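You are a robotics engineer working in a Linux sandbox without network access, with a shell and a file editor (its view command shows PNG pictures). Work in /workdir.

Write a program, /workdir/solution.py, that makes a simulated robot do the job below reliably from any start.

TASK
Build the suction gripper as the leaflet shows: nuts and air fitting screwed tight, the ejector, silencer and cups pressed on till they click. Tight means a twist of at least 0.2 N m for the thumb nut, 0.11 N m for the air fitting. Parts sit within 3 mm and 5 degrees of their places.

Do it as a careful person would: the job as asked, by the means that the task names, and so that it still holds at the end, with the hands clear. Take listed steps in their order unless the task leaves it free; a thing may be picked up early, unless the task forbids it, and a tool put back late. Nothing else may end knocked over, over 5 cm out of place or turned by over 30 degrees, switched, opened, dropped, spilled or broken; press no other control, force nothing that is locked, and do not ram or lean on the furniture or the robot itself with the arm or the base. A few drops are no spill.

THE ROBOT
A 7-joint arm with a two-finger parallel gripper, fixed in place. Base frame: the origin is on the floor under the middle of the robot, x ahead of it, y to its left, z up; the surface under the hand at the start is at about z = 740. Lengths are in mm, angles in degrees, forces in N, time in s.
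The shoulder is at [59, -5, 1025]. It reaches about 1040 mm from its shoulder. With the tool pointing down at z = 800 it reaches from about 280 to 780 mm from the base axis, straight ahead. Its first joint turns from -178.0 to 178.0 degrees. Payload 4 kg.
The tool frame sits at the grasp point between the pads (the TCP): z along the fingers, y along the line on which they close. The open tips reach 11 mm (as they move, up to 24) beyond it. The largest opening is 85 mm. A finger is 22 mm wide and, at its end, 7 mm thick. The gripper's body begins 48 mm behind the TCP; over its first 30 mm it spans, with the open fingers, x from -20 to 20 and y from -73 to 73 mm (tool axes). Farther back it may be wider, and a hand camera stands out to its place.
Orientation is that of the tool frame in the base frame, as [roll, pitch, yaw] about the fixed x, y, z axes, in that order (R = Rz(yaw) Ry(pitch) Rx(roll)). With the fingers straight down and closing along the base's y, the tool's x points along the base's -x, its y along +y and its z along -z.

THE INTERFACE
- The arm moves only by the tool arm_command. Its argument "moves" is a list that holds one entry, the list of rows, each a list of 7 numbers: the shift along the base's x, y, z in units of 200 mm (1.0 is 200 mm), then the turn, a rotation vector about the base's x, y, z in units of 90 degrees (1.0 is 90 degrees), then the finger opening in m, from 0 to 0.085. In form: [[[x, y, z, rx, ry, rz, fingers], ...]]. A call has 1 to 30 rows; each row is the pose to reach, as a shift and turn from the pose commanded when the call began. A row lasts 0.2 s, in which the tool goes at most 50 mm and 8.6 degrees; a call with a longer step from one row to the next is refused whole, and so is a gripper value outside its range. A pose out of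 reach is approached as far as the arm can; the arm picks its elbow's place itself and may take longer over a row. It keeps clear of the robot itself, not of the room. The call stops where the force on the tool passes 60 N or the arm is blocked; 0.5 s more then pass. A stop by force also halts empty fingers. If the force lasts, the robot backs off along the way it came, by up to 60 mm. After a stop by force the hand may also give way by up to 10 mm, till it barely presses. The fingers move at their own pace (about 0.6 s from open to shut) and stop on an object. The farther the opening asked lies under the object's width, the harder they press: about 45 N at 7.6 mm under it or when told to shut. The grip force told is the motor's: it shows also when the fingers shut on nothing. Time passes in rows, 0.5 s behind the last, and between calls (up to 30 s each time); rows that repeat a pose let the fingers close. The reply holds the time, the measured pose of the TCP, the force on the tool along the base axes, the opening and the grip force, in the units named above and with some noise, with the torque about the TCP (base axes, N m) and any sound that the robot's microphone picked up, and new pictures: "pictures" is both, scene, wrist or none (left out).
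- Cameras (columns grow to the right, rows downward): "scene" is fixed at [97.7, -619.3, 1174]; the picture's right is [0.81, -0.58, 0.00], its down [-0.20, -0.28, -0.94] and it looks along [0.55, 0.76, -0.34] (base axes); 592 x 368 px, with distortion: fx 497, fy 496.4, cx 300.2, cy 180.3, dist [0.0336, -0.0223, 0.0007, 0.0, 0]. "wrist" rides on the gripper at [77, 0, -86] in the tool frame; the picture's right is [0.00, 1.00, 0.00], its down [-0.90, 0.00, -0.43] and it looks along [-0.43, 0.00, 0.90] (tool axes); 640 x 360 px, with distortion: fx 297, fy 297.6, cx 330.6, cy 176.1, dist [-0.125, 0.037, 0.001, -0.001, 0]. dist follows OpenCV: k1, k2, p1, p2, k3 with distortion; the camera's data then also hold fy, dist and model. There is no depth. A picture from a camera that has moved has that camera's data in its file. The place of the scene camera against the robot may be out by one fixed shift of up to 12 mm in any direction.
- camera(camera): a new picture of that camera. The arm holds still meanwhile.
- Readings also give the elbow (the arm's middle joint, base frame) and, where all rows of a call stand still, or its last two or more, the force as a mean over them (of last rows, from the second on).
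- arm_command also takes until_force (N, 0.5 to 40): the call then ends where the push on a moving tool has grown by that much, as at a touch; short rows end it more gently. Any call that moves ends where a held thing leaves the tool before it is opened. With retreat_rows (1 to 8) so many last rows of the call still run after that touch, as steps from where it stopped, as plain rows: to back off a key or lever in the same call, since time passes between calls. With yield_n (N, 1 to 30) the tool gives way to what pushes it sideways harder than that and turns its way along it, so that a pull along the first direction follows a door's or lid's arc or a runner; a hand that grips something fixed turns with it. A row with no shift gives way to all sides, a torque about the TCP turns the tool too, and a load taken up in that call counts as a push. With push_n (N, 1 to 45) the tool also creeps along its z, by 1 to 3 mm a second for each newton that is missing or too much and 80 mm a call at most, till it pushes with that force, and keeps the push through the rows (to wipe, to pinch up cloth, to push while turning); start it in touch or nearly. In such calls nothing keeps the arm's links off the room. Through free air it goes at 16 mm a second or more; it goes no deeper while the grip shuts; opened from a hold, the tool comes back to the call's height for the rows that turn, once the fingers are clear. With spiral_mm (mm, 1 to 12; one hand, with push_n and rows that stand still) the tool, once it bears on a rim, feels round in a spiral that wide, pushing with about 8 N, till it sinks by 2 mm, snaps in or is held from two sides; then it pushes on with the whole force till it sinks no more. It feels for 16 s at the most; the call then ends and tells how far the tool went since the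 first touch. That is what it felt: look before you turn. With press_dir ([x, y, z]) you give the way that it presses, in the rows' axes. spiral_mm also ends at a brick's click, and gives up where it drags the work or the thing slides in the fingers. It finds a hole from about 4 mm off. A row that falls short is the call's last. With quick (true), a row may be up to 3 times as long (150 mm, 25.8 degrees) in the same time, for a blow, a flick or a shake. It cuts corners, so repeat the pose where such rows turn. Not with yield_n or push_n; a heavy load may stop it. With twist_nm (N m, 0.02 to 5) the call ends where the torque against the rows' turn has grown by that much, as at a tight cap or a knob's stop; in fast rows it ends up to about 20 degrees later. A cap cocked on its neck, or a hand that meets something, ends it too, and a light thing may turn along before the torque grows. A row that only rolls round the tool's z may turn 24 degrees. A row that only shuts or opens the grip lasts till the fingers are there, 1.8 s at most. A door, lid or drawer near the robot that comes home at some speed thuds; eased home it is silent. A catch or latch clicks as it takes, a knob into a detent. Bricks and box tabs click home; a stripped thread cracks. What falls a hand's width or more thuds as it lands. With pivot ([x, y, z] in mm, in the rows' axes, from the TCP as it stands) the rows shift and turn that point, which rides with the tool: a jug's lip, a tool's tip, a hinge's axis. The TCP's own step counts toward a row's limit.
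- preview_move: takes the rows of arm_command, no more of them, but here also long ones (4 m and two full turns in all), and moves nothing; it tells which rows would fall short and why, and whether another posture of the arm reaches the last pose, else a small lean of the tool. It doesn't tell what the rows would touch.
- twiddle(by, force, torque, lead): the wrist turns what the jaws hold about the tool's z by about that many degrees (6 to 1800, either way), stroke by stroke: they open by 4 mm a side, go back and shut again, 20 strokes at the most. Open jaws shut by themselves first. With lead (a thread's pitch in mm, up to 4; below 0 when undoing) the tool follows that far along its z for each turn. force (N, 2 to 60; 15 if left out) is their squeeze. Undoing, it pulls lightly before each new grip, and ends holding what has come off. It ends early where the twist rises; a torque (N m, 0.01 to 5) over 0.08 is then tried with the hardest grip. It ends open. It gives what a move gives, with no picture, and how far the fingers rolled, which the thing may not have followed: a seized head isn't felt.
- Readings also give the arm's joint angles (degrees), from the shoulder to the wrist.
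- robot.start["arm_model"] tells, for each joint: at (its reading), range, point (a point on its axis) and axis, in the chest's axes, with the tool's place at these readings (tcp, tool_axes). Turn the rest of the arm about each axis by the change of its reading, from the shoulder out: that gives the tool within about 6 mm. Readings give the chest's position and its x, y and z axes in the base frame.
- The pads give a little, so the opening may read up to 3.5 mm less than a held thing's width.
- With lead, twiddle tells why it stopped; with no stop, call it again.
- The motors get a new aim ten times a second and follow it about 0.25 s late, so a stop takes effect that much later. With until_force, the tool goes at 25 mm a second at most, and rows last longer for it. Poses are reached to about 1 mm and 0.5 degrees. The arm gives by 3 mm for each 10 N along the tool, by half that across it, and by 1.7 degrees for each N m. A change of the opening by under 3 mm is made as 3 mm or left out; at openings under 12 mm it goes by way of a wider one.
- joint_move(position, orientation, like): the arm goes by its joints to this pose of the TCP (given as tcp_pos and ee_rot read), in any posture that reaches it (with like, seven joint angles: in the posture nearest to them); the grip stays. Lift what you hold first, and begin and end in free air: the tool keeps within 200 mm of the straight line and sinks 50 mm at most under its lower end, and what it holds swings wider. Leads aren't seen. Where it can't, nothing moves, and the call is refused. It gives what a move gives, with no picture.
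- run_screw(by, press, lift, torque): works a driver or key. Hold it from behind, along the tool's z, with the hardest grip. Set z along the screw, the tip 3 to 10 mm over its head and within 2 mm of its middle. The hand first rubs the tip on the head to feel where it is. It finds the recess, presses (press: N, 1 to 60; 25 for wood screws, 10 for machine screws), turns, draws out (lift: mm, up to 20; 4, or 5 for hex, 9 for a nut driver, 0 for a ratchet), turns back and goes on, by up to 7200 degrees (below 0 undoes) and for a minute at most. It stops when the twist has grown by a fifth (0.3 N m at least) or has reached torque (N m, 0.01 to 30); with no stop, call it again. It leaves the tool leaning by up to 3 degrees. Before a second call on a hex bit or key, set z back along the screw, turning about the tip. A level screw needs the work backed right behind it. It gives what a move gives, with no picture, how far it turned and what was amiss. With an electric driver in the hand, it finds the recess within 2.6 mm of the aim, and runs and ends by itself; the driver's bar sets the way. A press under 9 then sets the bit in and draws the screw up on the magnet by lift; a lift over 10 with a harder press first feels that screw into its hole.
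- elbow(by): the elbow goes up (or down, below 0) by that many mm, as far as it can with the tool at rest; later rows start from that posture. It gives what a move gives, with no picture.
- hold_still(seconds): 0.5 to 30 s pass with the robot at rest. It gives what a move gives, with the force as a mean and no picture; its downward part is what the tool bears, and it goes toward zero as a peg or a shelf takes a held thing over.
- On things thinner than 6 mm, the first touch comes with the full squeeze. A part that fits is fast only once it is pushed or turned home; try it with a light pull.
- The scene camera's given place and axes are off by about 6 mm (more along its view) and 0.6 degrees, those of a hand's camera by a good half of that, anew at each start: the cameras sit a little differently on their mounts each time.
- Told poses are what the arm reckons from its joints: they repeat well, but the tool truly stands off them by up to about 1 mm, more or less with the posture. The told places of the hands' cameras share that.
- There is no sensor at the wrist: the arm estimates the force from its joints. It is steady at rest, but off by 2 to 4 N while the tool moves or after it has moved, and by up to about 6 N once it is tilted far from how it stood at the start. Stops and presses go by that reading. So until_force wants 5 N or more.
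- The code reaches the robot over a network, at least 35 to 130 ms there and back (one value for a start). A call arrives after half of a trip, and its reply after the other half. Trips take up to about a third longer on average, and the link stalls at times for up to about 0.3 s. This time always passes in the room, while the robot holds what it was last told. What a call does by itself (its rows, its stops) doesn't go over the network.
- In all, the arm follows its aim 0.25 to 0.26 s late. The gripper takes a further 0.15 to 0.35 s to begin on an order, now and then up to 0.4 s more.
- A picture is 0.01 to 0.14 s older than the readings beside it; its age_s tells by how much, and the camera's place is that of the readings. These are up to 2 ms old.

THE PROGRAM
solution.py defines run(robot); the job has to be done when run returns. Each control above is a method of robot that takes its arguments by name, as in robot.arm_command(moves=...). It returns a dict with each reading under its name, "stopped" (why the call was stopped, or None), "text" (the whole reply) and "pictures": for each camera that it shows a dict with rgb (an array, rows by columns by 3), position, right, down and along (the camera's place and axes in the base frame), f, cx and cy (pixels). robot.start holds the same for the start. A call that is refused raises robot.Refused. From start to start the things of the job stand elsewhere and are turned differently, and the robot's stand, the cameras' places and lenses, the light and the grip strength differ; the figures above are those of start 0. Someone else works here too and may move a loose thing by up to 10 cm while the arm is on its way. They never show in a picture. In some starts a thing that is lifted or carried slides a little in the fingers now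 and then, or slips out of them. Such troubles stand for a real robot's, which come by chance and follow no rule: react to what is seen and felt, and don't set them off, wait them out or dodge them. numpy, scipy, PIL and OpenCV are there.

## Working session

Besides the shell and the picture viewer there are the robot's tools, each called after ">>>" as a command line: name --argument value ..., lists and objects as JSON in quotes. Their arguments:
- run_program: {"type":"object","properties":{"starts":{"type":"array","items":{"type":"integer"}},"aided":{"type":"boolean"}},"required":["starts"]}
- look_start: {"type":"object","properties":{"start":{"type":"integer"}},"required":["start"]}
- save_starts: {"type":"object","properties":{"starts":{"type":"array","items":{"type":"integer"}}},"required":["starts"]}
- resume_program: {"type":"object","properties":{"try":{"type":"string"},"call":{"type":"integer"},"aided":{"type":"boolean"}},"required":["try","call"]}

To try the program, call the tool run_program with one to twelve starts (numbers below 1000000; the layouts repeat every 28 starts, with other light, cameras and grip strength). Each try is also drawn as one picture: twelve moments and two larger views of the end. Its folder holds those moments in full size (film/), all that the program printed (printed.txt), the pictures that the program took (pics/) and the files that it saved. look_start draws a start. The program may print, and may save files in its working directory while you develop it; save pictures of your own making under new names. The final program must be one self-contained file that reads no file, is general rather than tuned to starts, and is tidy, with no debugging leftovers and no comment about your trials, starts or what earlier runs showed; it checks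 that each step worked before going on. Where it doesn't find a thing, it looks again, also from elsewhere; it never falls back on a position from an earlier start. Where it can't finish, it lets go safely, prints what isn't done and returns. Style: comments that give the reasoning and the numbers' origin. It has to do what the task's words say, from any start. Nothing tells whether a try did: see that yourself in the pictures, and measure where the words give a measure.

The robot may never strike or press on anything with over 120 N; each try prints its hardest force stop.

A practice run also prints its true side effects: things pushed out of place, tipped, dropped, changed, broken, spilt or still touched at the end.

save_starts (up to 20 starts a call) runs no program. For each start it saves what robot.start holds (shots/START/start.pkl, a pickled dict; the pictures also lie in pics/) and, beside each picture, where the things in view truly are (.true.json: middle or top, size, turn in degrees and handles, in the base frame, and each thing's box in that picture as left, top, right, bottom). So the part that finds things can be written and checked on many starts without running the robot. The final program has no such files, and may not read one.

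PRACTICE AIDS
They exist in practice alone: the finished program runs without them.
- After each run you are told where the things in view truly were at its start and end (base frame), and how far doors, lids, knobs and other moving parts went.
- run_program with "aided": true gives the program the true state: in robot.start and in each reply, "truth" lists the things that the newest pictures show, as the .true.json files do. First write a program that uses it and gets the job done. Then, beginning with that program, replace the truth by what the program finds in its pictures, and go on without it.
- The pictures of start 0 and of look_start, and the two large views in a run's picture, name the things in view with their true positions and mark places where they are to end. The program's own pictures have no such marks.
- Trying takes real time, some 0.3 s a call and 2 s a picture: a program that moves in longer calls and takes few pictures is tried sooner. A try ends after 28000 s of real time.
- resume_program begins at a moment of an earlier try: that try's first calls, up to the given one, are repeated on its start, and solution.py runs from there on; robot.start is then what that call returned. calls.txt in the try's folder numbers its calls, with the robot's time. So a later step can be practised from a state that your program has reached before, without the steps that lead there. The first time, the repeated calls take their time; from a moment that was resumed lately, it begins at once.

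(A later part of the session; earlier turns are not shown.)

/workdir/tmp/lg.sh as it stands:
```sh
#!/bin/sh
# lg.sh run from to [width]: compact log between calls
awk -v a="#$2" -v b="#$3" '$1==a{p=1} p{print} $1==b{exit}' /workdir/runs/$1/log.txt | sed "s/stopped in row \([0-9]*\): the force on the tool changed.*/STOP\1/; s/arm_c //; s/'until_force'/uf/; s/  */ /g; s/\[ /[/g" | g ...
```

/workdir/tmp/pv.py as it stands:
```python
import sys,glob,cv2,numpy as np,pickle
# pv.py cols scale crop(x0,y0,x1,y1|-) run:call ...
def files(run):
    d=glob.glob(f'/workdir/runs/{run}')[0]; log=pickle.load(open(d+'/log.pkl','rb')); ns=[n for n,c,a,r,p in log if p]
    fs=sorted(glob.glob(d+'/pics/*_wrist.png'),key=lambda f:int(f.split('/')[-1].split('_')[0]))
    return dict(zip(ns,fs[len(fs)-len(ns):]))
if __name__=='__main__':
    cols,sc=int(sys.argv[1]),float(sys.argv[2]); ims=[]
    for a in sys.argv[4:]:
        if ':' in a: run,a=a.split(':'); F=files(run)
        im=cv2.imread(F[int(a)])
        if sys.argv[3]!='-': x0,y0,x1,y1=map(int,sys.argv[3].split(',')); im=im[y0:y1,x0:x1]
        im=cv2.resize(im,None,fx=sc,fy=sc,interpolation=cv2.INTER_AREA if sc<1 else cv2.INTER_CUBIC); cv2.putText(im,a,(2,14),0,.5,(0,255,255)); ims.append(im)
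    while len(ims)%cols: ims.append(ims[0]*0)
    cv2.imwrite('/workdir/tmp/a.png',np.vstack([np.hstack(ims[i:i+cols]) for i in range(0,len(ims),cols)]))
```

>>> run_program --starts '[207,208,148,226,228,229,233,238,243,244,245,247]'

```text
start 207: the program ran to its end; ended at 1752 s after 457 calls; force stops 0; side effects: none; picture: runs/026_start207/film.png
truly, at the start (base frame, mm): gripper manifold middle [654.0, -20.0, 778.0], turned -90.0 degrees; bronze filter middle [701.0, 203.0, 757.0], turned 117.0 degrees; cup stem middle [529.0, 105.0, 779.0], turned -19.0 degrees; bronze filter middle [713.0, 299.0, 747.0], turned -18.0 degrees; cup stem middle [760.0, 253.0, 779.0], turned -77.0 degrees; bronze filter middle [607.0, 307.0, 747.0], turned -141.0 degrees; cup stem middle [452.0, 87.0, 779.0], turned 57.0 degrees; bronze filter middle [696.0, 256.0, 757.0], turned 165.0 degrees; cup stem middle [426.0, 165.0, 769.0], turned 110.0 degrees; clamp plate middle [465.0, -40.0, 770.0], turned 95.0 degrees; thumb nut middle [636.0, 223.0, 757.0], turned -2.0 degrees; thumb nut middle [503.0, 234.0, 757.0], turned 160.0 degrees; air fitting middle [660.0, -302.0, 761.0], turned 86.0 degrees; ejector cartridge middle [455.0, -273.0, 761.0], turned 133.0 degrees; silencer middle [586.0, -177.0, 761.0], turned -165.0 degrees; suction cup middle [485.0, -201.0, 765.0], turned -47.0 degrees
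truly, at the end (base frame, mm): gripper manifold middle [654.0, -20.0, 778.0], turned -91.0 degrees; cup stem middle [608.0, 13.0, 807.0], turned -20.0 degrees; cup stem middle [607.0, -51.0, 807.0], turned -78.0 degrees; cup stem middle [659.0, -52.0, 807.0], turned 56.0 degrees; cup stem middle [660.0, 12.0, 807.0], turned 109.0 degrees; clamp plate middle [634.0, -19.0, 804.0], turned 89.0 degrees; thumb nut middle [635.0, 59.0, 805.0], turned -25.0 degrees; thumb nut middle [632.0, -97.0, 805.0], turned 137.0 degrees; ejector cartridge middle [697.0, 19.0, 794.0], turned 169.0 degrees; silencer middle [697.0, 20.0, 827.0], turned -11.0 degrees; suction cup middle [660.0, 12.0, 842.0], turned 89.0 degrees; suction cup middle [659.0, -52.0, 842.0], turned 59.0 degrees; suction cup middle [608.0, 13.0, 842.0], turned 80.0 degrees; suction cup middle [607.0, -51.0, 842.0], turned 127.0 degrees; suction gripper kit board middle [608.0, -20.0, 749.0], turned -90.0 degrees
The suction gripper is built.
seats 17 real 2985 #54  hold what they should; #414 s now the measured one

start 208: the program ran to its end; ended at 1685 s after 457 calls; force stops 0; side effects: none; picture: runs/026_start208/film.png
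truly, at the start (base frame, mm): gripper manifold middle [554.0, 130.0, 778.0], turned -90.0 degrees; bronze filter middle [660.0, 388.0, 757.0], turned 175.0 degrees; cup stem middle [530.0, 4.0, 779.0], turned 148.0 degrees; bronze filter middle [563.0, 453.0, 748.0], turned -180.0 degrees; cup stem middle [346.0, 409.0, 779.0], turned -10.0 degrees; bronze filter middle [420.0, 452.0, 747.0], turned -48.0 degrees; cup stem middle [497.0, 494.0, 749.0], turned 22.0 degrees; bronze filter middle [328.0, 307.0, 748.0], turned -90.0 degrees; cup stem middle [472.0, 335.0, 779.0], turned -6.0 degrees; clamp plate middle [393.0, 130.0, 770.0], turned -90.0 degrees; thumb nut middle [569.0, 363.0, 757.0], turned 104.0 degrees; thumb nut middle [662.0, 307.0, 757.0], turned 159.0 degrees; air fitting middle [466.0, 125.0, 761.0], turned 51.0 degrees; ejector cartridge middle [663.0, 133.0, 761.0], turned 138.0 degrees; silencer middle [310.0, -9.0, 752.0], turned -150.0 degrees; suction cup middle [384.0, -62.0, 765.0], turned -52.0 degrees
truly, at the end (base frame, mm): gripper manifold middle [555.0, 130.0, 778.0], turned -91.0 degrees; cup stem middle [508.0, 163.0, 807.0], turned 162.0 degrees; cup stem middle [559.0, 98.0, 807.0], turned -11.0 degrees; cup stem middle [507.0, 99.0, 807.0], turned 27.0 degrees; cup stem middle [560.0, 162.0, 807.0], turned -7.0 degrees; clamp plate middle [534.0, 131.0, 804.0], turned -91.0 degrees; thumb nut middle [535.0, 209.0, 805.0], turned 81.0 degrees; thumb nut middle [533.0, 53.0, 805.0], turned 137.0 degrees; air fitting middle [596.0, 90.0, 796.0], turned -35.0 degrees; ejector cartridge middle [597.0, 170.0, 793.0], turned 171.0 degrees; silencer middle [597.0, 170.0, 827.0], turned -87.0 degrees; suction cup middle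 [559.0, 98.0, 842.0], turned -22.0 degrees; suction cup middle [560.0, 162.0, 842.0], turned -145.0 degrees; suction cup middle [507.0, 99.0, 842.0], turned 157.0 degrees; suction cup middle [508.0, 163.0, 842.0], turned 154.0 degrees; suction gripper kit board middle [508.0, 130.0, 749.0], turned -90.0 degrees
The suction gripper is built.
seats 17 real 2779 #107  hold what they should; #182 the hand met something

start 148: the program ran to its end; ended at 1608 s after 422 calls; force stops 0; side effects: none; picture: runs/026_start148/film.png
truly, at the start (base frame, mm): gripper manifold middle [600.0, 153.0, 778.0], turned 1.0 degrees; bronze filter middle [481.0, 316.0, 757.0], turned 97.0 degrees; cup stem middle [385.0, 390.0, 769.0], turned -6.0 degrees; bronze filter middle [661.0, 294.0, 757.0], turned 54.0 degrees; cup stem middle [540.0, 416.0, 779.0], turned 91.0 degrees; bronze filter middle [441.0, 535.0, 747.0], turned -115.0 degrees; cup stem middle [712.0, 295.0, 779.0], turned -83.0 degrees; bronze filter middle [705.0, 394.0, 757.0], turned -36.0 degrees; cup stem middle [558.0, 465.0, 779.0], turned -72.0 degrees; clamp plate middle [444.0, 191.0, 770.0], turned -91.0 degrees; thumb nut middle [661.0, 490.0, 757.0], turned -43.0 degrees; thumb nut middle [593.0, 292.0, 757.0], turned -29.0 degrees; air fitting middle [609.0, 39.0, 761.0], turned 3.0 degrees; ejector cartridge middle [706.0, -16.0, 761.0], turned 73.0 degrees; silencer middle [545.0, 275.0, 761.0], turned 100.0 degrees; suction cup middle [613.0, -99.0, 765.0], turned -138.0 degrees
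truly, at the end (base frame, mm): gripper manifold middle [602.0, 153.0, 778.0], turned 1.0 degrees; cup stem middle [634.0, 159.0, 807.0], turned -6.0 degrees; cup stem middle [570.0, 158.0, 807.0], turned 91.0 degrees; cup stem middle [634.0, 107.0, 807.0], turned -83.0 degrees; cup stem middle [570.0, 106.0, 807.0], turned -72.0 degrees; clamp plate middle [602.0, 132.0, 804.0], turned -179.0 degrees; thumb nut middle [680.0, 133.0, 805.0], turned -50.0 degrees; thumb nut middle [524.0, 131.0, 805.0], turned -49.0 degrees; air fitting middle [641.0, 196.0, 796.0], turned 157.0 degrees; ejector cartridge middle [561.0, 195.0, 793.0], turned -86.0 degrees; silencer middle [561.0, 195.0, 827.0], turned 128.0 degrees; suction cup middle [570.0, 158.0, 842.0], turned -107.0 degrees; suction cup middle [570.0, 106.0, 842.0], turned -14.0 degrees; suction cup middle [634.0, 107.0, 842.0], turned -157.0 degrees; suction cup middle [634.0, 159.0, 842.0], turned 0.0 degrees; suction gripper kit board middle [559.0, 188.0, 749.0], turned -91.0 degrees
The suction gripper is built.
seats 17 real 2843

start 226: the program ran to its end; ended at 1487 s after 396 calls; force stops 0; side effects: none; picture: runs/026_start226/film.png
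truly, at the start (base frame, mm): gripper manifold middle [582.0, 1.0, 778.0], turned -99.0 degrees; bronze filter middle [727.0, 163.0, 750.0], turned 15.0 degrees; cup stem middle [423.0, 365.0, 749.0], turned 38.0 degrees; bronze filter middle [712.0, -34.0, 757.0], turned -149.0 degrees; cup stem middle [478.0, 173.0, 779.0], turned 1.0 degrees; bronze filter middle [704.0, 258.0, 757.0], turned -169.0 degrees; cup stem middle [390.0, 238.0, 779.0], turned 174.0 degrees; bronze filter middle [566.0, 158.0, 757.0], turned 109.0 degrees; cup stem middle [597.0, 271.0, 779.0], turned 99.0 degrees; clamp plate middle [438.0, -17.0, 770.0], turned -89.0 degrees; thumb nut middle [628.0, 190.0, 757.0], turned -160.0 degrees; thumb nut middle [486.0, 313.0, 747.0], turned -44.0 degrees; air fitting middle [564.0, -148.0, 761.0], turned 47.0 degrees; ejector cartridge middle [770.0, -305.0, 751.0], turned 179.0 degrees; silencer middle [465.0, -142.0, 761.0], turned -72.0 degrees; suction cup middle [711.0, -84.0, 765.0], turned 61.0 degrees
truly, at the end (base frame, mm): gripper manifold middle [582.0, 1.0, 778.0], turned -100.0 degrees; cup stem middle [530.0, -21.0, 807.0], turned -20.0 degrees; cup stem middle [581.0, -31.0, 807.0], turned 0.0 degrees; cup stem middle [541.0, 42.0, 807.0], turned 175.0 degrees; clamp plate middle [561.0, 6.0, 804.0], turned -100.0 degrees; thumb nut middle [576.0, 82.0, 805.0], turned 175.0 degrees; thumb nut middle [547.0, -71.0, 805.0], turned -68.0 degrees; air fitting middle [616.0, -46.0, 796.0], turned 140.0 degrees; ejector cartridge middle [631.0, 33.0, 794.0], turned -150.0 degrees; silencer middle [630.0, 33.0, 827.0], turned 4.0 degrees; suction cup middle [593.0, 32.0, 842.0], turned 90.0 degrees; suction cup middle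 [530.0, -21.0, 842.0], turned -139.0 degrees; suction cup middle [541.0, 42.0, 842.0], turned -13.0 degrees; suction cup middle [581.0, -31.0, 842.0], turned 90.0 degrees; suction gripper kit board middle [553.0, -15.0, 749.0], turned -89.0 degrees
The suction gripper is built.
seats 17 real 2592 #123 s now the measured one

start 228: the program ran to its end; ended at 871 s after 335 calls; force stops 0; side effects: none; picture: runs/026_start228/film.png
truly, at the start (base frame, mm): gripper manifold middle [654.0, 180.0, 778.0], turned -90.0 degrees; bronze filter middle [673.0, 361.0, 757.0], turned 21.0 degrees; cup stem middle [730.0, 506.0, 769.0], turned -76.0 degrees; bronze filter middle [574.0, 391.0, 757.0], turned -180.0 degrees; cup stem middle [561.0, 84.0, 779.0], turned 176.0 degrees; bronze filter middle [565.0, 228.0, 757.0], turned -61.0 degrees; cup stem middle [590.0, 35.0, 779.0], turned -71.0 degrees; bronze filter middle [435.0, 391.0, 747.0], turned 119.0 degrees; cup stem middle [658.0, 468.0, 779.0], turned 78.0 degrees; clamp plate middle [472.0, 194.0, 770.0], turned 91.0 degrees; thumb nut middle [571.0, 465.0, 757.0], turned -62.0 degrees; thumb nut middle [516.0, 478.0, 757.0], turned -48.0 degrees; air fitting middle [426.0, 46.0, 751.0], turned -40.0 degrees; ejector cartridge middle [614.0, -98.0, 761.0], turned 141.0 degrees; silencer middle [715.0, -69.0, 761.0], turned 130.0 degrees; suction cup middle [741.0, 7.0, 765.0], turned -91.0 degrees
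truly, at the end (base frame, mm): gripper manifold middle [654.0, 180.0, 778.0], turned -90.0 degrees; cup stem middle [674.0, 515.0, 749.0], turned 123.0 degrees; cup stem middle [659.0, 212.0, 807.0], turned 176.0 degrees; cup stem middle [659.0, 148.0, 807.0], turned -55.0 degrees; bronze filter middle [606.0, 148.0, 771.0], turned 118.0 degrees; cup stem middle [607.0, 212.0, 807.0], turned 78.0 degrees; clamp plate middle [472.0, 194.0, 770.0], turned 91.0 degrees; thumb nut middle [571.0, 465.0, 757.0], turned -62.0 degrees; thumb nut middle [516.0, 478.0, 757.0], turned -48.0 degrees; air fitting middle [426.0, 46.0, 751.0], turned -40.0 degrees; ejector cartridge middle [615.0, -97.0, 761.0], turned 51.0 degrees; silencer middle [716.0, -68.0, 762.0], turned 40.0 degrees; suction cup middle [741.0, 7.0, 765.0], turned -91.0 degrees; suction cup middle [758.0, 112.0, 765.0], turned 106.0 degrees; suction cup middle [769.0, 242.0, 765.0], turned 73.0 degrees; suction cup middle [484.0, -35.0, 765.0], turned 94.0 degrees
Not finished: the stem could not be taken. Not fitted: stem, thumb nut, thumb nut, air fitting, ejector, silencer, cup, cup, cup, cup, plate.
seats 7 real 1254 #147 s now the measured one; #156 the hand met something; #165 the hand met something; #174 the hand met something; #183 the hand met something; #190 the hand met something; #197 the hand met something; #204 the hand met something; #211 the hand met something; #219 the hand met something; #229  hold

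start 229: the program ran to its end; ended at 1476 s after 373 calls; force stops 0; side effects: none; picture: runs/026_start229/film.png
truly, at the start (base frame, mm): gripper manifold middle [654.0, 80.0, 778.0], turned -90.0 degrees; bronze filter middle [563.0, 130.0, 757.0], turned 40.0 degrees; cup stem middle [660.0, 358.0, 779.0], turned 69.0 degrees; bronze filter middle [559.0, 47.0, 757.0], turned -24.0 degrees; cup stem middle [473.0, 370.0, 779.0], turned -33.0 degrees; bronze filter middle [711.0, 299.0, 757.0], turned -79.0 degrees; cup stem middle [772.0, 113.0, 779.0], turned 151.0 degrees; bronze filter middle [591.0, 341.0, 757.0], turned -128.0 degrees; cup stem middle [425.0, 74.0, 769.0], turned -27.0 degrees; clamp plate middle [495.0, 217.0, 770.0], turned 90.0 degrees; thumb nut middle [523.0, 372.0, 757.0], turned 23.0 degrees; thumb nut middle [732.0, 350.0, 757.0], turned -19.0 degrees; air fitting middle [806.0, -164.0, 751.0], turned -41.0 degrees; ejector cartridge middle [583.0, -116.0, 761.0], turned 101.0 degrees; silencer middle [597.0, -73.0, 762.0], turned -46.0 degrees; suction cup middle [713.0, -89.0, 765.0], turned 178.0 degrees
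truly, at the end (base frame, mm): gripper manifold middle [655.0, 81.0, 778.0], turned -90.0 degrees; cup stem middle [608.0, 49.0, 807.0], turned 68.0 degrees; cup stem middle [660.0, 49.0, 807.0], turned -34.0 degrees; cup stem middle [608.0, 113.0, 807.0], turned 150.0 degrees; cup stem middle [660.0, 113.0, 807.0], turned -27.0 degrees; clamp plate middle [634.0, 82.0, 804.0], turned -90.0 degrees; thumb nut middle [634.0, 159.0, 805.0], turned -1.0 degrees; thumb nut middle [633.0, 3.0, 805.0], turned -39.0 degrees; air fitting middle [697.0, 41.0, 796.0], turned 171.0 degrees; ejector cartridge middle [697.0, 121.0, 794.0], turned -167.0 degrees; silencer middle [697.0, 121.0, 827.0], turned -6.0 degrees; suction cup middle [660.0, 49.0, 842.0], turned 178.0 degrees; suction cup middle [608.0, 49.0, 842.0], turned 165.0 degrees; suction cup middle [608.0, 113.0, 842.0], turned 36.0 degrees; suction cup middle [660.0, 113.0, 842.0], turned 176.0 degrees; suction gripper kit board middle [608.0, 80.0, 749.0], turned -90.0 degrees
The suction gripper is built.
seats 17 real 2647

start 233: the program ran to its end; ended at 1555 s after 411 calls; force stops 0; side effects: none; picture: runs/026_start233/film.png
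truly, at the start (base frame, mm): gripper manifold middle [604.0, 130.0, 778.0], turned -90.0 degrees; bronze filter middle [652.0, 450.0, 747.0], turned -82.0 degrees; cup stem middle [716.0, 197.0, 779.0], turned -121.0 degrees; bronze filter middle [698.0, 426.0, 757.0], turned -21.0 degrees; cup stem middle [517.0, 494.0, 749.0], turned 36.0 degrees; bronze filter middle [645.0, 343.0, 757.0], turned 176.0 degrees; cup stem middle [599.0, 465.0, 766.0], turned 3.0 degrees; bronze filter middle [434.0, 392.0, 757.0], turned 72.0 degrees; cup stem middle [710.0, 299.0, 779.0], turned -66.0 degrees; clamp plate middle [399.0, 106.0, 767.0], turned -88.0 degrees; thumb nut middle [512.0, 122.0, 757.0], turned -75.0 degrees; thumb nut middle [516.0, 367.0, 757.0], turned -105.0 degrees; air fitting middle [413.0, -80.0, 761.0], turned -152.0 degrees; ejector cartridge middle [691.0, -144.0, 761.0], turned -34.0 degrees; silencer middle [470.0, -131.0, 762.0], turned -29.0 degrees; suction cup middle [641.0, -136.0, 765.0], turned 26.0 degrees
truly, at the end (base frame, mm): gripper manifold middle [604.0, 131.0, 778.0], turned -91.0 degrees; cup stem middle [609.0, 162.0, 807.0], turned -121.0 degrees; cup stem middle [556.0, 99.0, 807.0], turned -35.0 degrees; cup stem middle [557.0, 163.0, 807.0], turned 49.0 degrees; clamp plate middle [582.0, 130.0, 804.0], turned -91.0 degrees; thumb nut middle [582.0, 53.0, 805.0], turned -96.0 degrees; thumb nut middle [584.0, 209.0, 805.0], turned -127.0 degrees; air fitting middle [645.0, 90.0, 796.0], turned 169.0 degrees; ejector cartridge middle [646.0, 170.0, 793.0], turned 154.0 degrees; silencer middle [646.0, 170.0, 827.0], turned -164.0 degrees; suction cup middle [557.0, 163.0, 842.0], turned 117.0 degrees; suction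 cup middle [556.0, 99.0, 842.0], turned -139.0 degrees; suction cup middle [608.0, 99.0, 842.0], turned -31.0 degrees; suction cup middle [609.0, 162.0, 842.0], turned -173.0 degrees; suction gripper kit board middle [558.0, 130.0, 749.0], turned -90.0 degrees; suction gripper leaflet middle [874.0, 54.0, 873.0], turned -89.0 degrees
The suction gripper is built.
seats 17 real 2570

start 238: the program ran to its end; ended at 1573 s after 425 calls; force stops 0; side effects: none; picture: runs/026_start238/film.png
truly, at the start (base frame, mm): gripper manifold middle [604.0, 180.0, 778.0], turned -90.0 degrees; bronze filter middle [590.0, 452.0, 757.0], turned -23.0 degrees; cup stem middle [522.0, 304.0, 779.0], turned -158.0 degrees; bronze filter middle [689.0, 405.0, 757.0], turned -170.0 degrees; cup stem middle [477.0, 554.0, 749.0], turned -165.0 degrees; bronze filter middle [525.0, 449.0, 757.0], turned -60.0 degrees; cup stem middle [563.0, 396.0, 779.0], turned -11.0 degrees; bronze filter middle [398.0, 374.0, 757.0], turned 32.0 degrees; cup stem middle [531.0, 549.0, 749.0], turned 175.0 degrees; clamp plate middle [420.0, 200.0, 770.0], turned 85.0 degrees; thumb nut middle [698.0, 270.0, 757.0], turned -38.0 degrees; thumb nut middle [653.0, 451.0, 757.0], turned -165.0 degrees; air fitting middle [432.0, -20.0, 761.0], turned 4.0 degrees; ejector cartridge middle [449.0, 52.0, 761.0], turned 11.0 degrees; silencer middle [838.0, -69.0, 752.0], turned 169.0 degrees; suction cup middle [719.0, 223.0, 765.0], turned 91.0 degrees
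truly, at the end (base frame, mm): gripper manifold middle [605.0, 181.0, 778.0], turned -91.0 degrees; cup stem middle [609.0, 149.0, 807.0], turned -160.0 degrees; cup stem middle [558.0, 214.0, 807.0], turned 164.0 degrees; cup stem middle [610.0, 213.0, 807.0], turned -12.0 degrees; cup stem middle [557.0, 150.0, 807.0], turned -95.0 degrees; clamp plate middle [584.0, 182.0, 804.0], turned -91.0 degrees; thumb nut middle [585.0, 260.0, 805.0], turned -61.0 degrees; thumb nut middle [582.0, 104.0, 805.0], turned 173.0 degrees; air fitting middle [646.0, 140.0, 796.0], turned 141.0 degrees; ejector cartridge middle [647.0, 220.0, 793.0], turned 12.0 degrees; silencer middle [647.0, 220.0, 827.0], turned -46.0 degrees; suction cup middle [557.0, 150.0, 842.0], turned 105.0 degrees; suction cup middle [609.0, 149.0, 842.0], turned 177.0 degrees; suction cup middle [558.0, 214.0, 842.0], turned 158.0 degrees; suction cup middle [610.0, 213.0, 842.0], turned 54.0 degrees; suction gripper kit board middle [558.0, 180.0, 749.0], turned -90.0 degrees
The suction gripper is built.
seats 17 real 2555

start 243: the program ran to its end; ended at 1628 s after 430 calls; force stops 0; side effects: none; picture: runs/026_start243/film.png
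truly, at the start (base frame, mm): gripper manifold middle [554.0, 130.0, 778.0], turned -90.0 degrees; bronze filter middle [663.0, 319.0, 757.0], turned -93.0 degrees; cup stem middle [582.0, 433.0, 779.0], turned -116.0 degrees; bronze filter middle [346.0, 436.0, 757.0], turned 6.0 degrees; cup stem middle [326.0, 215.0, 769.0], turned 18.0 degrees; bronze filter middle [355.0, 97.0, 757.0], turned -49.0 degrees; cup stem middle [387.0, 435.0, 779.0], turned -59.0 degrees; bronze filter middle [360.0, 31.0, 757.0], turned -92.0 degrees; cup stem middle [365.0, -54.0, 779.0], turned 14.0 degrees; clamp plate middle [426.0, 157.0, 770.0], turned -91.0 degrees; thumb nut middle [373.0, 347.0, 757.0], turned -17.0 degrees; thumb nut middle [333.0, 158.0, 749.0], turned -176.0 degrees; air fitting middle [665.0, 114.0, 761.0], turned -77.0 degrees; ejector cartridge middle [667.0, 63.0, 761.0], turned 118.0 degrees; silencer middle [649.0, -48.0, 761.0], turned 123.0 degrees; suction cup middle [657.0, 259.0, 765.0], turned -58.0 degrees
truly, at the end (base frame, mm): gripper manifold middle [555.0, 131.0, 778.0], turned -91.0 degrees; cup stem middle [508.0, 164.0, 807.0], turned -118.0 degrees; cup stem middle [559.0, 99.0, 807.0], turned 17.0 degrees; cup stem middle [560.0, 163.0, 807.0], turned -59.0 degrees; cup stem middle [507.0, 100.0, 807.0], turned 63.0 degrees; clamp plate middle [533.0, 132.0, 804.0], turned 88.0 degrees; thumb nut middle [535.0, 209.0, 805.0], turned -35.0 degrees; thumb nut middle [532.0, 53.0, 805.0], turned 158.0 degrees; air fitting middle [596.0, 90.0, 796.0], turned -56.0 degrees; ejector cartridge middle [597.0, 170.0, 794.0], turned 176.0 degrees; silencer middle [597.0, 170.0, 827.0], turned -169.0 degrees; suction cup middle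 [508.0, 164.0, 842.0], turned 167.0 degrees; suction cup middle [560.0, 163.0, 842.0], turned -45.0 degrees; suction cup middle [559.0, 99.0, 842.0], turned 176.0 degrees; suction cup middle [507.0, 100.0, 842.0], turned -103.0 degrees; suction gripper kit board middle [508.0, 130.0, 749.0], turned -90.0 degrees
The suction gripper is built.
seats 17 real 2813 #117 does not find its seat

start 244: the program ran to its end; ended at 1484 s after 384 calls; force stops 0; side effects: none; picture: runs/026_start244/film.png
truly, at the start (base frame, mm): gripper manifold middle [644.0, 14.0, 778.0], turned -93.0 degrees; bronze filter middle [659.0, 328.0, 757.0], turned -95.0 degrees; cup stem middle [608.0, 365.0, 767.0], turned 174.0 degrees; bronze filter middle [676.0, 290.0, 757.0], turned 68.0 degrees; cup stem middle [514.0, 226.0, 779.0], turned 155.0 degrees; bronze filter middle [451.0, 229.0, 757.0], turned 143.0 degrees; cup stem middle [497.0, 307.0, 779.0], turned -34.0 degrees; bronze filter middle [541.0, 314.0, 757.0], turned 29.0 degrees; cup stem middle [446.0, 296.0, 779.0], turned 147.0 degrees; clamp plate middle [472.0, 18.0, 770.0], turned 65.0 degrees; thumb nut middle [641.0, 236.0, 757.0], turned -172.0 degrees; thumb nut middle [404.0, 180.0, 757.0], turned 98.0 degrees; air fitting middle [686.0, -145.0, 761.0], turned 113.0 degrees; ejector cartridge middle [707.0, -228.0, 761.0], turned 73.0 degrees; silencer middle [503.0, -213.0, 761.0], turned -13.0 degrees; suction cup middle [376.0, -150.0, 755.0], turned -77.0 degrees
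truly, at the end (base frame, mm): gripper manifold middle [645.0, 14.0, 778.0], turned -94.0 degrees; cup stem middle [600.0, 49.0, 807.0], turned 35.0 degrees; cup stem middle [595.0, -15.0, 807.0], turned 175.0 degrees; cup stem middle [647.0, -19.0, 807.0], turned -31.0 degrees; cup stem middle [652.0, 46.0, 807.0], turned 150.0 degrees; clamp plate middle [624.0, 15.0, 804.0], turned -93.0 degrees; thumb nut middle [629.0, 93.0, 805.0], turned 165.0 degrees; thumb nut middle [619.0, -63.0, 805.0], turned 75.0 degrees; air fitting middle [684.0, -29.0, 796.0], turned 140.0 degrees; ejector cartridge middle [689.0, 51.0, 793.0], turned 177.0 degrees; silencer middle [689.0, 51.0, 827.0], turned 21.0 degrees; suction cup middle [595.0, -15.0, 842.0], turned 12.0 degrees; suction cup middle [652.0, 46.0, 842.0], turned -172.0 degrees; suction cup middle [600.0, 49.0, 842.0], turned -78.0 degrees; suction cup middle [647.0, -19.0, 842.0], turned -151.0 degrees; suction gripper kit board middle [558.0, 30.0, 749.0], turned -90.0 degrees
The suction gripper is built.
seats 17 real 2470 #137 does not find its seat

start 245: the program ran to its end; ended at 1543 s after 410 calls; force stops 0; side effects: none; picture: runs/026_start245/film.png
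truly, at the start (base frame, mm): gripper manifold middle [604.0, 180.0, 778.0], turned -90.0 degrees; bronze filter middle [720.0, 384.0, 757.0], turned 141.0 degrees; cup stem middle [508.0, 397.0, 779.0], turned -10.0 degrees; bronze filter middle [673.0, 449.0, 757.0], turned 66.0 degrees; cup stem middle [482.0, 469.0, 779.0], turned 71.0 degrees; bronze filter middle [731.0, 471.0, 748.0], turned 91.0 degrees; cup stem middle [380.0, 157.0, 769.0], turned 93.0 degrees; bronze filter middle [706.0, 225.0, 757.0], turned -8.0 degrees; cup stem middle [652.0, 396.0, 779.0], turned -134.0 degrees; clamp plate middle [456.0, 144.0, 770.0], turned 89.0 degrees; thumb nut middle [618.0, 489.0, 757.0], turned -116.0 degrees; thumb nut middle [424.0, 393.0, 757.0], turned -77.0 degrees; air fitting middle [738.0, -97.0, 751.0], turned 83.0 degrees; ejector cartridge middle [484.0, -28.0, 761.0], turned 12.0 degrees; silencer middle [430.0, -61.0, 761.0], turned 160.0 degrees; suction cup middle [711.0, 129.0, 765.0], turned 166.0 degrees
truly, at the end (base frame, mm): gripper manifold middle [604.0, 181.0, 778.0], turned -91.0 degrees; cup stem middle [558.0, 213.0, 807.0], turned -10.0 degrees; cup stem middle [610.0, 213.0, 807.0], turned 70.0 degrees; cup stem middle [609.0, 149.0, 807.0], turned 92.0 degrees; cup stem middle [557.0, 149.0, 807.0], turned -134.0 degrees; clamp plate middle [583.0, 181.0, 804.0], turned 89.0 degrees; thumb nut middle [582.0, 103.0, 805.0], turned -140.0 degrees; thumb nut middle [584.0, 259.0, 805.0], turned -95.0 degrees; air fitting middle [646.0, 140.0, 796.0], turned 139.0 degrees; ejector cartridge middle [647.0, 220.0, 793.0], turned 3.0 degrees; silencer middle [647.0, 220.0, 827.0], turned 173.0 degrees; suction cup middle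 [557.0, 149.0, 842.0], turned 31.0 degrees; suction cup middle [609.0, 149.0, 842.0], turned 141.0 degrees; suction cup middle [610.0, 213.0, 842.0], turned 22.0 degrees; suction cup middle [558.0, 213.0, 842.0], turned 68.0 degrees; suction gripper kit board middle [558.0, 180.0, 749.0], turned -90.0 degrees
The suction gripper is built.
seats 17 real 2670

start 247: the program ran to its end; ended at 1529 s after 404 calls; force stops 0; side effects: none; picture: runs/026_start247/film.png
truly, at the start (base frame, mm): gripper manifold middle [654.0, 80.0, 778.0], turned -90.0 degrees; bronze filter middle [614.0, 285.0, 757.0], turned -155.0 degrees; cup stem middle [639.0, 367.0, 779.0], turned -69.0 degrees; bronze filter middle [563.0, 266.0, 757.0], turned 23.0 degrees; cup stem middle [554.0, 108.0, 779.0], turned -130.0 degrees; bronze filter middle [708.0, 363.0, 757.0], turned -38.0 degrees; cup stem middle [750.0, 259.0, 779.0], turned 84.0 degrees; bronze filter middle [427.0, 310.0, 747.0], turned -113.0 degrees; cup stem middle [465.0, 237.0, 779.0], turned -34.0 degrees; clamp plate middle [471.0, 89.0, 770.0], turned -87.0 degrees; thumb nut middle [673.0, 309.0, 757.0], turned 90.0 degrees; thumb nut middle [549.0, 163.0, 757.0], turned -39.0 degrees; air fitting middle [664.0, -207.0, 761.0], turned 136.0 degrees; ejector cartridge middle [749.0, 133.0, 761.0], turned -163.0 degrees; silencer middle [840.0, -210.0, 752.0], turned 166.0 degrees; suction cup middle [597.0, -194.0, 765.0], turned 103.0 degrees
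truly, at the end (base frame, mm): gripper manifold middle [654.0, 80.0, 778.0], turned -91.0 degrees; cup stem middle [607.0, 113.0, 807.0], turned -70.0 degrees; cup stem middle [659.0, 112.0, 807.0], turned -130.0 degrees; cup stem middle [607.0, 49.0, 807.0], turned 84.0 degrees; cup stem middle [658.0, 48.0, 807.0], turned -35.0 degrees; clamp plate middle [633.0, 81.0, 804.0], turned 89.0 degrees; thumb nut middle [632.0, 3.0, 805.0], turned 73.0 degrees; thumb nut middle [634.0, 159.0, 805.0], turned -64.0 degrees; ejector cartridge middle [697.0, 120.0, 794.0], turned -26.0 degrees; silencer middle [697.0, 120.0, 827.0], turned -145.0 degrees; suction cup middle [658.0, 48.0, 842.0], turned 118.0 degrees; suction cup middle [607.0, 49.0, 842.0], turned -132.0 degrees; suction cup middle [659.0, 112.0, 842.0], turned 17.0 degrees; suction cup middle [607.0, 113.0, 842.0], turned 157.0 degrees; suction gripper kit board middle [608.0, 80.0, 749.0], turned -90.0 degrees
The suction gripper is built.
seats 17 real 2505 #190  hold what they should
```

```bash
cd /workdir; tmp/lg.sh 026_start228 130 260 | cut -c1-230 | grep -v "PIC *$" | head -150
```

```text
 #130 t365.9 5 {uf: 9} [534.7 397.9 803.5] F [-3.2 -0.6 1.1] w25.6 g0.0 
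 #131 t367.4 5 {uf: 8} [534.5 398. 798. ] F [-1.5 0.1 1.8] w25.6 g0.0 
 #132 t368.6 1 [534.6 398. 798.2] F [-1.3 -0.1 1.9] w12.8 g31.1 
 #133 t369.8 3 [534.5 397.9 809.6] F [-2.4 -2.7 -0.8] w12.8 g30.6 
> hover stem (-32, -47.5)
 slab [95. 63.1] 1 [653.9 180.1 787.8] yaw-90.10 tilt0.0 share0.76
< hover ([606.6 211.8 836. ],.)
> enter [606.6 211.8 836. ] (7,12) 6 True
 #135 t374.3 2 [606.1 211.7 846.2] F [-2.5 -2.5 0.5] w12.8 g30.5 
 #136 t379.0 21 {uf: 6} [606.7 212. 826.4] F [-2.7 -0.5 0.5] w12.8 g31.0 STOP20
#137 t380.1 1 [606.6 211.9 826.4] F [-2.8 -0.7 0.3] w25.6 g0.1 
 [stem 1.00]=== STEP 8 fit stem (32, -47.5)
> fetch stem 0.00 False
 > choose stem ()
 < plan_grasp <G1 [720.5 497.2 779.9] lean30 yaw45 w12/25 c12.9 d0.0>
 < choose <stem [729.9 506.6 768.8] ax[0 0 100] s0.58>
 found 1s <stem [729.5 506.3 768.8] ax[0 0 100] s0.67> | gone stem
 < plan_grasp <G1 [720.1 496.9 779.9] lean30 yaw45 w12/25 c12.9 d0.0>
 > in_the_way <stem [729.5 506.3 768.8] ax[0 0 100] s0.67> <G1 [720.1 496.9 779.9] lean30 yaw45 w12/25 c12.9 d0.0>
 #142 t395.5 6 [720.6 496.5 840.1] F [-4.4 -2.6 1.7] w24.8 g0.2 
 #143 t399.1 15 {uf: 9} [720.7 496.6 785.7] F [-4.2 -2.7 -0.7] w24.8 g0.0 
 #144 t400.6 5 {uf: 8} [719.8 496.2 779.1] F [-4.5 -3.4 1.2] w24.8 g0.1 
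 #145 t401.8 1 [719.8 496.2 779.2] F [-4. -2.9 1.5] w12.8 g30.4 
 #146 t402.9 3 [719.8 497.4 791.5] F [-4.2 -5. 0.2] w12.8 g30.3 
 > put_down
 < plan_put_down <G1 [526.9 386.1 789.1] lean30 yaw60 w12/36 c2.6 d0.0>
 #147 t404.6 14 [697.3 486. 855. ] F [-3.9 -3.1 1.7] w0.0 g24.6 stopped in row 4: the held thing left the tool; the commanded pose is now the measured one
 !! put_down Mishap('stopped in row 4: the held thing left the tool; the commanded pose is now the measured one')
 > recover
 #148 t406.0 4 [697. 485.7 854.8] F [-4.1 -4.4 2.5] w0.0 g25.1 
 #149 t407.4 1 [697. 485.7 854.8] F [-4.5 -4.8 2.6] w24.8 g0.1 
 #150 t408.5 3 [697.2 485.8 885.5] F [-6.2 -1.1 0.6] w24.8 g0.0 
 < recover [697. 485.7 759.8]
 found 5s <stem [667. 513.5 748.6] ax[-83 -54 -16] s0.44> | gone
 < plan_grasp <G1 [657.2 514.3 770.1] lean42 yaw-144 w12/19 c26.9 d0.0>
 > in_the_way <stem [667. 513.5 748.6] ax[-83 -54 -16] s0.44> <G1 [657.2 514.3 770.1] lean42 yaw-144 w12/19 c26.9 d0.0>
 #154 t423.4 22 [642.3 529.1 856.8] F [-3.5 -3.2 1.7] w19.2 g0.0 
 #155 t425.2 6 [646.9 531.5 847.8] F [-3.1 -4.6 2.8] w19.2 g0.0 
 #156 t427.1 20 {uf: 9} [648.2 530.6 837.7] F [-5.9 -3.5 2.8] w19.2 g0.0 STOP7
 !! take Mishap('the hand met something')
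 > recover
 #157 t428.5 4 [648.1 529.5 837.6] F [-5. -1.9 1.6] w19.2 g0.4 
 #158 t429.8 4 [644.4 536. 866.5] F [-4.9 -3.1 0.8] w19.2 g0.1 
 < recover [648.1 529.5 759.8]
 #159 t435.3 23 [672.8 429.2 842.1] F [-1.4 -1.2 1.6] w84.8 g0.1 
 found 1s <stem [669.9 508.6 749. ] ax[-87 -46 -16] s0.37> | gone stem
 < plan_grasp <G1 [665. 506. 768.2] lean39 yaw-152 w12/19 c31.4 d0.0>
 > in_the_way <stem [669.9 508.6 749. ] ax[-87 -46 -16] s0.37> <G1 [665. 506. 768.2] lean39 yaw-152 w12/19 c31.4 d0.0>
 #163 t448.0 23 [660.7 507.5 848. ] F [-4.2 -4.2 2.3] w18.8 g0.0 
 #164 t448.9 2 [665.2 506.1 848.6] F [-2.2 -4.5 2. ] w18.8 g0.0 
 #165 t453.0 20 {uf: 9} [665.7 506.3 790.9] F [-4.7 -4.3 3.6] w18.8 g0.1 STOP17
 !! take Mishap('the hand met something')
 > recover
 #166 t454.4 4 [665.6 506.4 791. ] F [-3.9 -4.3 1.4] w18.8 g0.0 
 #167 t455.7 4 [665.1 505.8 821.1] F [-4.9 -2.5 1.7] w18.8 g0.0 
 < recover [665.6 506.4 759.8]
 #168 t461.0 23 [676.7 418.4 840.7] F [-2.3 -3.5 -0.7] w85.2 g0.0 
 found 2s <stem [670. 508.4 748.8] ax[-87 -46 -16] s0.40> | gone stem
 < plan_grasp <G1 [666.7 513.4 771.1] lean42 yaw-149 w12/25 c34.7 d0.0>
 > in_the_way <stem [670. 508.4 748.8] ax[-87 -46 -16] s0.40> <G1 [666.7 513.4 771.1] lean42 yaw-149 w12/25 c34.7 d0.0>
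 #172 t474.1 21 [651.3 532. 866.7] F [-3.8 -1. 0.3] w24.8 g0.0 
 #173 t475.7 5 [657.7 532.2 847.9] F [-3.1 -2.4 1.7] w24.8 g0.1 
 #174 t477.6 20 {uf: 9} [659.1 529.8 834.8] F [-3.7 -4. 1.1] w24.8 g0.1 STOP7
 !! take Mishap('the hand met something')
 > recover
 #175 t479.1 4 [659.2 530. 836.4] F [-3.3 -2.2 1.7] w24.8 g0.1 
 #176 t480.2 3 [655.8 535.9 865.6] F [-4.9 -1.6 1.4] w24.8 g0.0 
 < recover [659.2 530. 759.8]
 > choose stem (<G1 [657.2 514.3 770.1] lean42 yaw-144 w12/19 c26.9 d0.0>,<G1 [665. 506. 768.2] lean39 yaw-152 w12/19 c31.4 d0.0>,<G1 [666.7 513.4 771.1] lean42 yaw-149 w
 < plan_grasp <G2 [675.1 504.1 772.6] lean33 yaw26 w12/19 c36.4 d0.0>
 < choose <stem [670. 508.4 748.8] ax[-87 -46 -16] s0.40>
 #177 t485.7 22 [676.7 424.7 844.7] F [-2.8 -2. 0.3] w85.2 g0.1 
 found 2s <stem [670. 508.4 748.9] ax[-87 -46 -16] s0.39> | gone stem
 < plan_grasp <G2 [675.1 504.2 772.6] lean33 yaw27 w12/19 c36.4 d0.0>
 > in_the_way <stem [670. 508.4 748.9] ax[-87 -46 -16] s0.39> <G2 [675.1 504.2 772.6] lean33 yaw27 w12/19 c36.4 d0.0>
 #181 t496.7 9 [680.9 493.5 821.3] F [-3.4 -3.8 1.3] w18.8 g0.0 
 #182 t499.8 13 {uf: 9} [676.2 502.8 778.7] F [-6.8 -3.7 2.6] w18.8 g0.0 
 #183 t501.6 6 {uf: 8} [675.7 505.1 777. ] F [-5. -4.7 5.8] w19.2 g0.8 
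 !! take Mishap('the hand met something')
 > recover
 #184 t502.9 4 [675.7 505.2 776.9] F [-4.8 -4.5 5.7] w19.2 g0.2 
 #185 t504.3 4 [679.2 497.1 801.8] F [-6.8 -4.6 0.8] w18.8 g0.0 
 < recover [675.7 505.2 759.8]
 found 2s <stem [668. 511.8 748.8] ax[-84 -51 -16] s0.38> | gone stem
 < plan_grasp <G2 [664.9 509.9 771.2] lean19 yaw31 w12/19 c33.0 d0.0>
 > in_the_way <stem [668. 511.8 748.8] ax[-84 -51 -16] s0.38> <G2 [664.9 509.9 771.2] lean19 yaw31 w12/19 c33.0 d0.0>
 #189 t515.3 6 [664.8 509.8 851.1] F [-2.9 0.2 1.4] w18.8 g0.1 
 #190 t518.0 20 {uf: 9} [665.2 510.1 824.7] F [-1.8 -3. 0.6] w18.8 g0.2 STOP11
 !! take Mishap('the hand met something')
 > recover
 #191 t519.3 4 [665.2 510.2 824.8] F [-3.1 -2.5 -0.3] w18.8 g0.0 
 #192 t520.7 4 [664.9 509.7 854.5] F [-2.6 -2.3 -0.2] w18.8 g0.0 
 < recover [665.2 510.2 759.8]
 found 2s <stem [667.7 512.4 748.6] ax[-84 -53 -16] s0.38> | gone stem
 < plan_grasp <G2 [686.2 524. 769.3] lean39 yaw32 w17/30 c41.1 d0.0>
 > in_the_way <stem [667.7 512.4 748.6] ax[-84 -53 -16] s0.38> <G2 [686.2 524. 769.3] lean39 yaw32 w17/30 c41.1 d0.0>
 #196 t532.0 9 [686.3 524.1 849.6] F [-5.2 -4.8 0.7] w30.4 g0.0 
 #197 t534.5 20 {uf: 9} [687.3 524.6 822.8] F [-5.4 -4.8 3.1] w30.4 g0.0 STOP10
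 !! take Mishap('the hand met something')
 > recover
 #198 t535.9 4 [686.1 524.4 823. ] F [-4.3 -2.6 0.6] w30.4 g0.0 
 #199 t537.0 3 [686. 524. 852.7] F [-4.4 -3.2 0.1] w30.4 g0.0 
 < recover [686.1 524.4 759.8]
 > choose stem
 < plan_grasp <G2 [665.2 510.9 769.1] lean19 yaw32 w12/25 c42.1 d0.0>
 < choose <stem [667.7 512.4 748.6] ax[-84 -53 -16] s0.38>
 found 1s <stem [667.4 511.5 748.8] ax[-86 -49 -16] s0.35> | gone stem
 < plan_grasp <G2 [657.5 512.9 771. ] lean24 yaw30 w12/19 c42.6 d0.0>
 > in_the_way <stem [667.4 511.5 748.8] ax[-86 -49 -16] s0.35> <G2 [657.5 512.9 771. ] lean24 yaw30 w12/19 c42.6 d0.0>
 #203 t548.7 8 [648.2 531.1 847.9] F [-4. -0.3 -0.7] w19.2 g0.1 
 #204 t550.6 20 {uf: 9} [649.2 529. 839. ] F [-0.9 -1. 0.2] w19.2 g0.0 STOP6
 !! take Mishap('the hand met something')
 > recover
 #205 t551.9 4 [649.2 529.1 839. ] F [-1.7 -1.2 1.2] w19.2 g0.0 
 #206 t553.1 3 [646.3 535.6 867.3] F [-3.1 -2.2 2.2] w19.2 g0.0 
 < recover [649.2 529.1 759.8]
 found 1s <stem [667.2 511.7 748.8] ax[-85 -50 -16] s0.36> | gone stem
 < plan_grasp <G2 [664. 509.9 771.2] lean19 yaw31 w12/19 c43.0 d0.0>
 > in_the_way <stem [667.2 511.7 748.8] ax[-85 -50 -16] s0.36> <G2 [664. 509.9 771.2] lean19 yaw31 w12/19 c43.0 d0.0>
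 #210 t563.0 4 [664.2 509.9 851.7] F [-2.7 -1. 2.4] w18.8 g0.0 
 #211 t565.5 20 {uf: 9} [664.5 509.9 828.3] F [-2.6 -2.8 1.4] w18.8 g0.0 STOP10
 !! take Mishap('the hand met something')
 > recover
 #212 t566.9 4 [664.5 510.2 828.9] F [-2.5 -2.6 2. ] w18.8 g0.0 
 #213 t568.2 4 [664.2 510. 858. ] F [-2.9 -2.6 0.1] w18.8 g0.0 
 < recover [664.5 510.2 759.8]
 found 2s <stem [667.7 511.2 748.8] ax[-86 -48 -16] s0.37> | gone stem
 < plan_grasp <G1 [664.3 509.3 769.3] lean39 yaw-151 w12/19 c41.4 d0.0>
 > in_the_way <stem [667.7 511.2 748.8] ax[-86 -48 -16] s0.37> <G1 [664.3 509.3 769.3] lean39 yaw-151 w12/19 c41.4 d0.0>
 #217 t582.3 23 [660.6 510.5 850.2] F [-3.2 -2.8 1.6] w18.8 g0.1 
 #218 t583.2 2 [663.9 509.6 849.4] F [-3.7 -2.9 -0.4] w18.8 g0.0 
 #219 t585.7 20 {uf: 9} [664.9 508.7 821. ] F [-5.7 -3. 1.3] w18.8 g0.0 STOP10
 !! take Mishap('the hand met something')
 > recover
 #220 t587.0 4 [664.3 509.5 820.7] F [-4.6 -2.5 1.4] w18.8 g0.1 
 #221 t588.2 3 [664. 508.9 851.3] F [-5.3 -2.6 2.8] w18.8 g0.1 
 < recover [664.3 509.5 759.8]
 > choose stem
 < plan_grasp <G2 [672.8 507. 772.6] lean33 yaw28 w12/25 c45.9 d0.0>
 < choose <stem [667.7 511.2 748.8] ax[-86 -48 -16] s0.37>
 #222 t593.8 23 [674.2 421.4 840.6] F [-0.1 0.1 -0.9] w84.8 g0.0 
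 found 2s <stem [667.2 511.2 748.7] ax[-86 -49 -16] s0.36> | gone stem
 < plan_grasp <G2 [672.4 507. 772.4] lean33 yaw28 w12/25 c45.9 d0.0>
 > in_the_way <stem [667.2 511.2 748.7] ax[-86 -49 -16] s0.36> <G2 [672.4 507. 772.4] lean33 yaw28 w12/25 c45.9 d0.0>
 #226 t604.1 9 [680.9 493.6 829.9] F [-4.7 -2. 1.6] w25.2 g0.1 
 #227 t607.7 15 {uf: 9} [673.3 505.5 778.2] F [-4.2 -3.2 -1.4] w25.2 g0.1 
 #228 t609.4 6 {uf: 8} [672.2 506.9 772.5] F [-3.9 -3.2 1.8] w25.2 g0.1 
 #229 t610.6 1 [672.3 507. 772.6] F [-3.9 -2.7 2.4] w22.0 g30.5 
 !! take Mishap('the fingers do not hold what they should')
 > recover
```

```bash
cd /workdir && python3 - <<'E'
import sys; sys.path.insert(0,'tmp')
from pv import files
for r in ('026_start207','026_start247','026_start228'):
    print(r,sorted(files(r))[-4:], sorted(k for k in files(r) if 130<k<200) if '228' in r else '')
E
```

```text
026_start207 [452, 453, 454, 455] 
026_start247 [399, 400, 401, 402] 
026_start228 [319, 327, 328, 329] [134, 138, 139, 140, 141, 151, 152, 153, 160, 161, 162, 169, 170, 171, 178, 179, 180, 186, 187, 188, 193, 194, 195]
```

```bash
cd /workdir && tmp/lg.sh 026_start228 229 340 | cut -c1-200 | grep -E "in_the_way|STOP|!!|found| g[23][0-9]" | head -70;  python3 tmp/pv.py 3 1 - 026_start207:453 454 455 026_start247:400 401 402 026_start228:151 152 153 327 328 329
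```

```text
 #229 t610.6 1 [672.3 507. 772.6] F [-3.9 -2.7 2.4] w22.0 g30.5 
 !! take Mishap('the fingers do not hold what they should')
 #230 t611.9 4 [672.2 507. 772.6] F [-3.9 -2.6 2.7] w22.0 g31.1 
 found 1s <stem [667.2 511. 748.7] ax[-86 -49 -16] s0.38> | gone stem
 > in_the_way <stem [667.2 511. 748.7] ax[-86 -49 -16] s0.38> <G2 [686.2 521.8 769.4] lean39 yaw30 w17/30 c51.1 d0.0>
 #237 t628.1 20 {uf: 9} [686.8 521.5 834.8] F [-3.5 -5.5 3.2] w29.6 g0.1 STOP8
 !! take Mishap('the hand met something')
 found 1s <stem [667.4 511.2 748.5] ax[-86 -49 -16] s0.41> | gone stem
 > in_the_way <stem [667.4 511.2 748.5] ax[-86 -49 -16] s0.41> <G2 [681.6 525.5 771.6] lean42 yaw33 w17/30 c52.5 d0.0>
 #244 t646.1 20 {uf: 9} [676.7 534.4 809.6] F [-6.2 -4.1 2.7] w30.0 g0.0 STOP14
 !! take Mishap('the hand met something')
 found 1s <stem [667.1 511.1 748.8] ax[-86 -48 -16] s0.39> | gone stem
 > in_the_way <stem [667.1 511.1 748.8] ax[-86 -48 -16] s0.39> <G1 [662.5 508.5 768. ] lean39 yaw-151 w12/19 c49.7 d0.0>
 #252 t668.7 20 {uf: 9} [662.7 509.3 787.9] F [-3.7 -1.4 3. ] w18.8 g0.1 STOP19
 !! take Mishap('the hand met something')
 found 1s <stem [667.2 511.1 748.6] ax[-86 -48 -16] s0.39> | gone stem
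 > in_the_way <stem [667.2 511.1 748.6] ax[-86 -48 -16] s0.39> <G2 [664.6 509.7 769.1] lean19 yaw29 w12/19 c54.1 d0.0>
 #260 t690.6 20 {uf: 9} [665.1 510.5 790.9] F [-3.2 -1.8 2.1] w18.8 g0.1 STOP18
 !! take Mishap('the hand met something')
 found 2s <stem [667.2 511.1 748.7] ax[-86 -49 -16] s0.40> | gone stem
 > in_the_way <stem [667.2 511.1 748.7] ax[-86 -49 -16] s0.40> <G2 [672.4 507. 772.5] lean33 yaw28 w12/25 c55.9 d0.0>
 #269 t710.8 1 [672.6 507.2 772.3] F [-5. -2.8 1.5] w22.4 g31.2 
 !! take Mishap('the fingers do not hold what they should')
 #270 t712.2 4 [672.6 507.2 772.3] F [-5. -2.7 1.5] w22.4 g30.9 
 found 1s <stem [667.1 511.2 748.8] ax[-86 -49 -16] s0.42> | gone stem
 > in_the_way <stem [667.1 511.2 748.8] ax[-86 -49 -16] s0.42> <G2 [657.3 512.6 770.9] lean24 yaw30 w12/19 c55.6 d0.0>
 #277 t728.5 20 {uf: 9} [651.1 526.1 833.1] F [-2. -1.9 3.5] w18.4 g0.0 STOP9
 !! take Mishap('the hand met something')
 found 1s <stem [667.1 511.3 748.8] ax[-85 -50 -16] s0.41> | gone stem
 > in_the_way <stem [667.1 511.3 748.8] ax[-85 -50 -16] s0.41> <G2 [686. 522.3 769.4] lean39 yaw30 w17/30 c61.1 d0.0>
 #284 t744.7 20 {uf: 9} [686.3 522.7 834.8] F [-5. -5. 2.7] w30.4 g0.1 STOP7
 !! take Mishap('the hand met something')
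 found 2s <stem [667.1 511.3 748.8] ax[-86 -49 -16] s0.42> | gone stem
 > in_the_way <stem [667.1 511.3 748.8] ax[-86 -49 -16] s0.42> <G2 [681.4 525.4 771.9] lean42 yaw33 w17/30 c62.5 d0.0>
 #291 t762.5 20 {uf: 9} [677.1 534.2 810.1] F [-4.3 -2.4 1.9] w30.4 g0.0 STOP12
 !! take Mishap('the hand met something')
 found 2s <stem [667.1 511.3 748.8] ax[-86 -49 -16] s0.39> | gone stem
 > in_the_way <stem [667.1 511.3 748.8] ax[-86 -49 -16] s0.39> <G2 [657.2 512.8 770.9] lean24 yaw30 w12/19 c62.6 d0.0>
 #298 t779.3 20 {uf: 9} [650.2 528.2 837.8] F [-1.7 -0.3 1. ] w19.2 g0.1 STOP7
 !! take Mishap('the hand met something')
 found 1s <stem [666.9 511.5 748.7] ax[-86 -49 -16] s0.37> | gone stem
 > in_the_way <stem [666.9 511.5 748.7] ax[-86 -49 -16] s0.37> <G2 [663.9 509.7 771.1] lean19 yaw30 w12/19 c63.0 d0.0>
 #305 t796.9 20 {uf: 9} [663.7 509.9 790.9] F [-4.7 -2.8 -0.7] w19.2 g0.1 STOP19
 !! take Mishap('the hand met something')
 found 1s <stem [667.1 511.2 748.8] ax[-86 -49 -16] s0.39> | gone stem
 > in_the_way <stem [667.1 511.2 748.8] ax[-86 -49 -16] s0.39> <G1 [663.8 509.3 769.3] lean39 yaw-150 w12/19 c61.5 d0.0>
 #313 t818.9 20 {uf: 9} [665.2 510.5 787.2] F [-4.5 -3.8 0.6] w19.6 g0.0 STOP20
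 !! take Mishap('the hand met something')
 found 2s <stem [667.1 511.1 748.8] ax[-86 -49 -16] s0.40> | gone stem
 > in_the_way <stem [667.1 511.1 748.8] ax[-86 -49 -16] s0.40> <G2 [672.3 507. 772.6] lean33 yaw28 w12/25 c65.9 d0.0>
 #323 t844.0 1 [673.9 508.2 779.8] F [-5.1 -3.4 4.1] w0.0 g21.5 
 !! take Mishap('the fingers do not hold what they should')
 #324 t845.4 4 [673.9 508.2 779.8] F [-5.7 -3.9 6.8] w0.0 g20.8 
 found 2s <stem [672.6 515.1 748.9] ax[-88 -45 -16] s0.37> | gone stem
 > in_the_way <stem [672.6 515.1 748.9] ax[-88 -45 -16] s0.37> <G2 [687.3 528.6 772.1] lean42 yaw30 w17/30 c67.5 d0.0>
 #331 t864.1 20 {uf: 9} [683.2 538.1 811.8] F [-2.9 -1.8 2.9] w29.6 g0.2 STOP14
 !! take Mishap('the hand met something')
 !! fetch Unfinished('the stem could not be taken')
```

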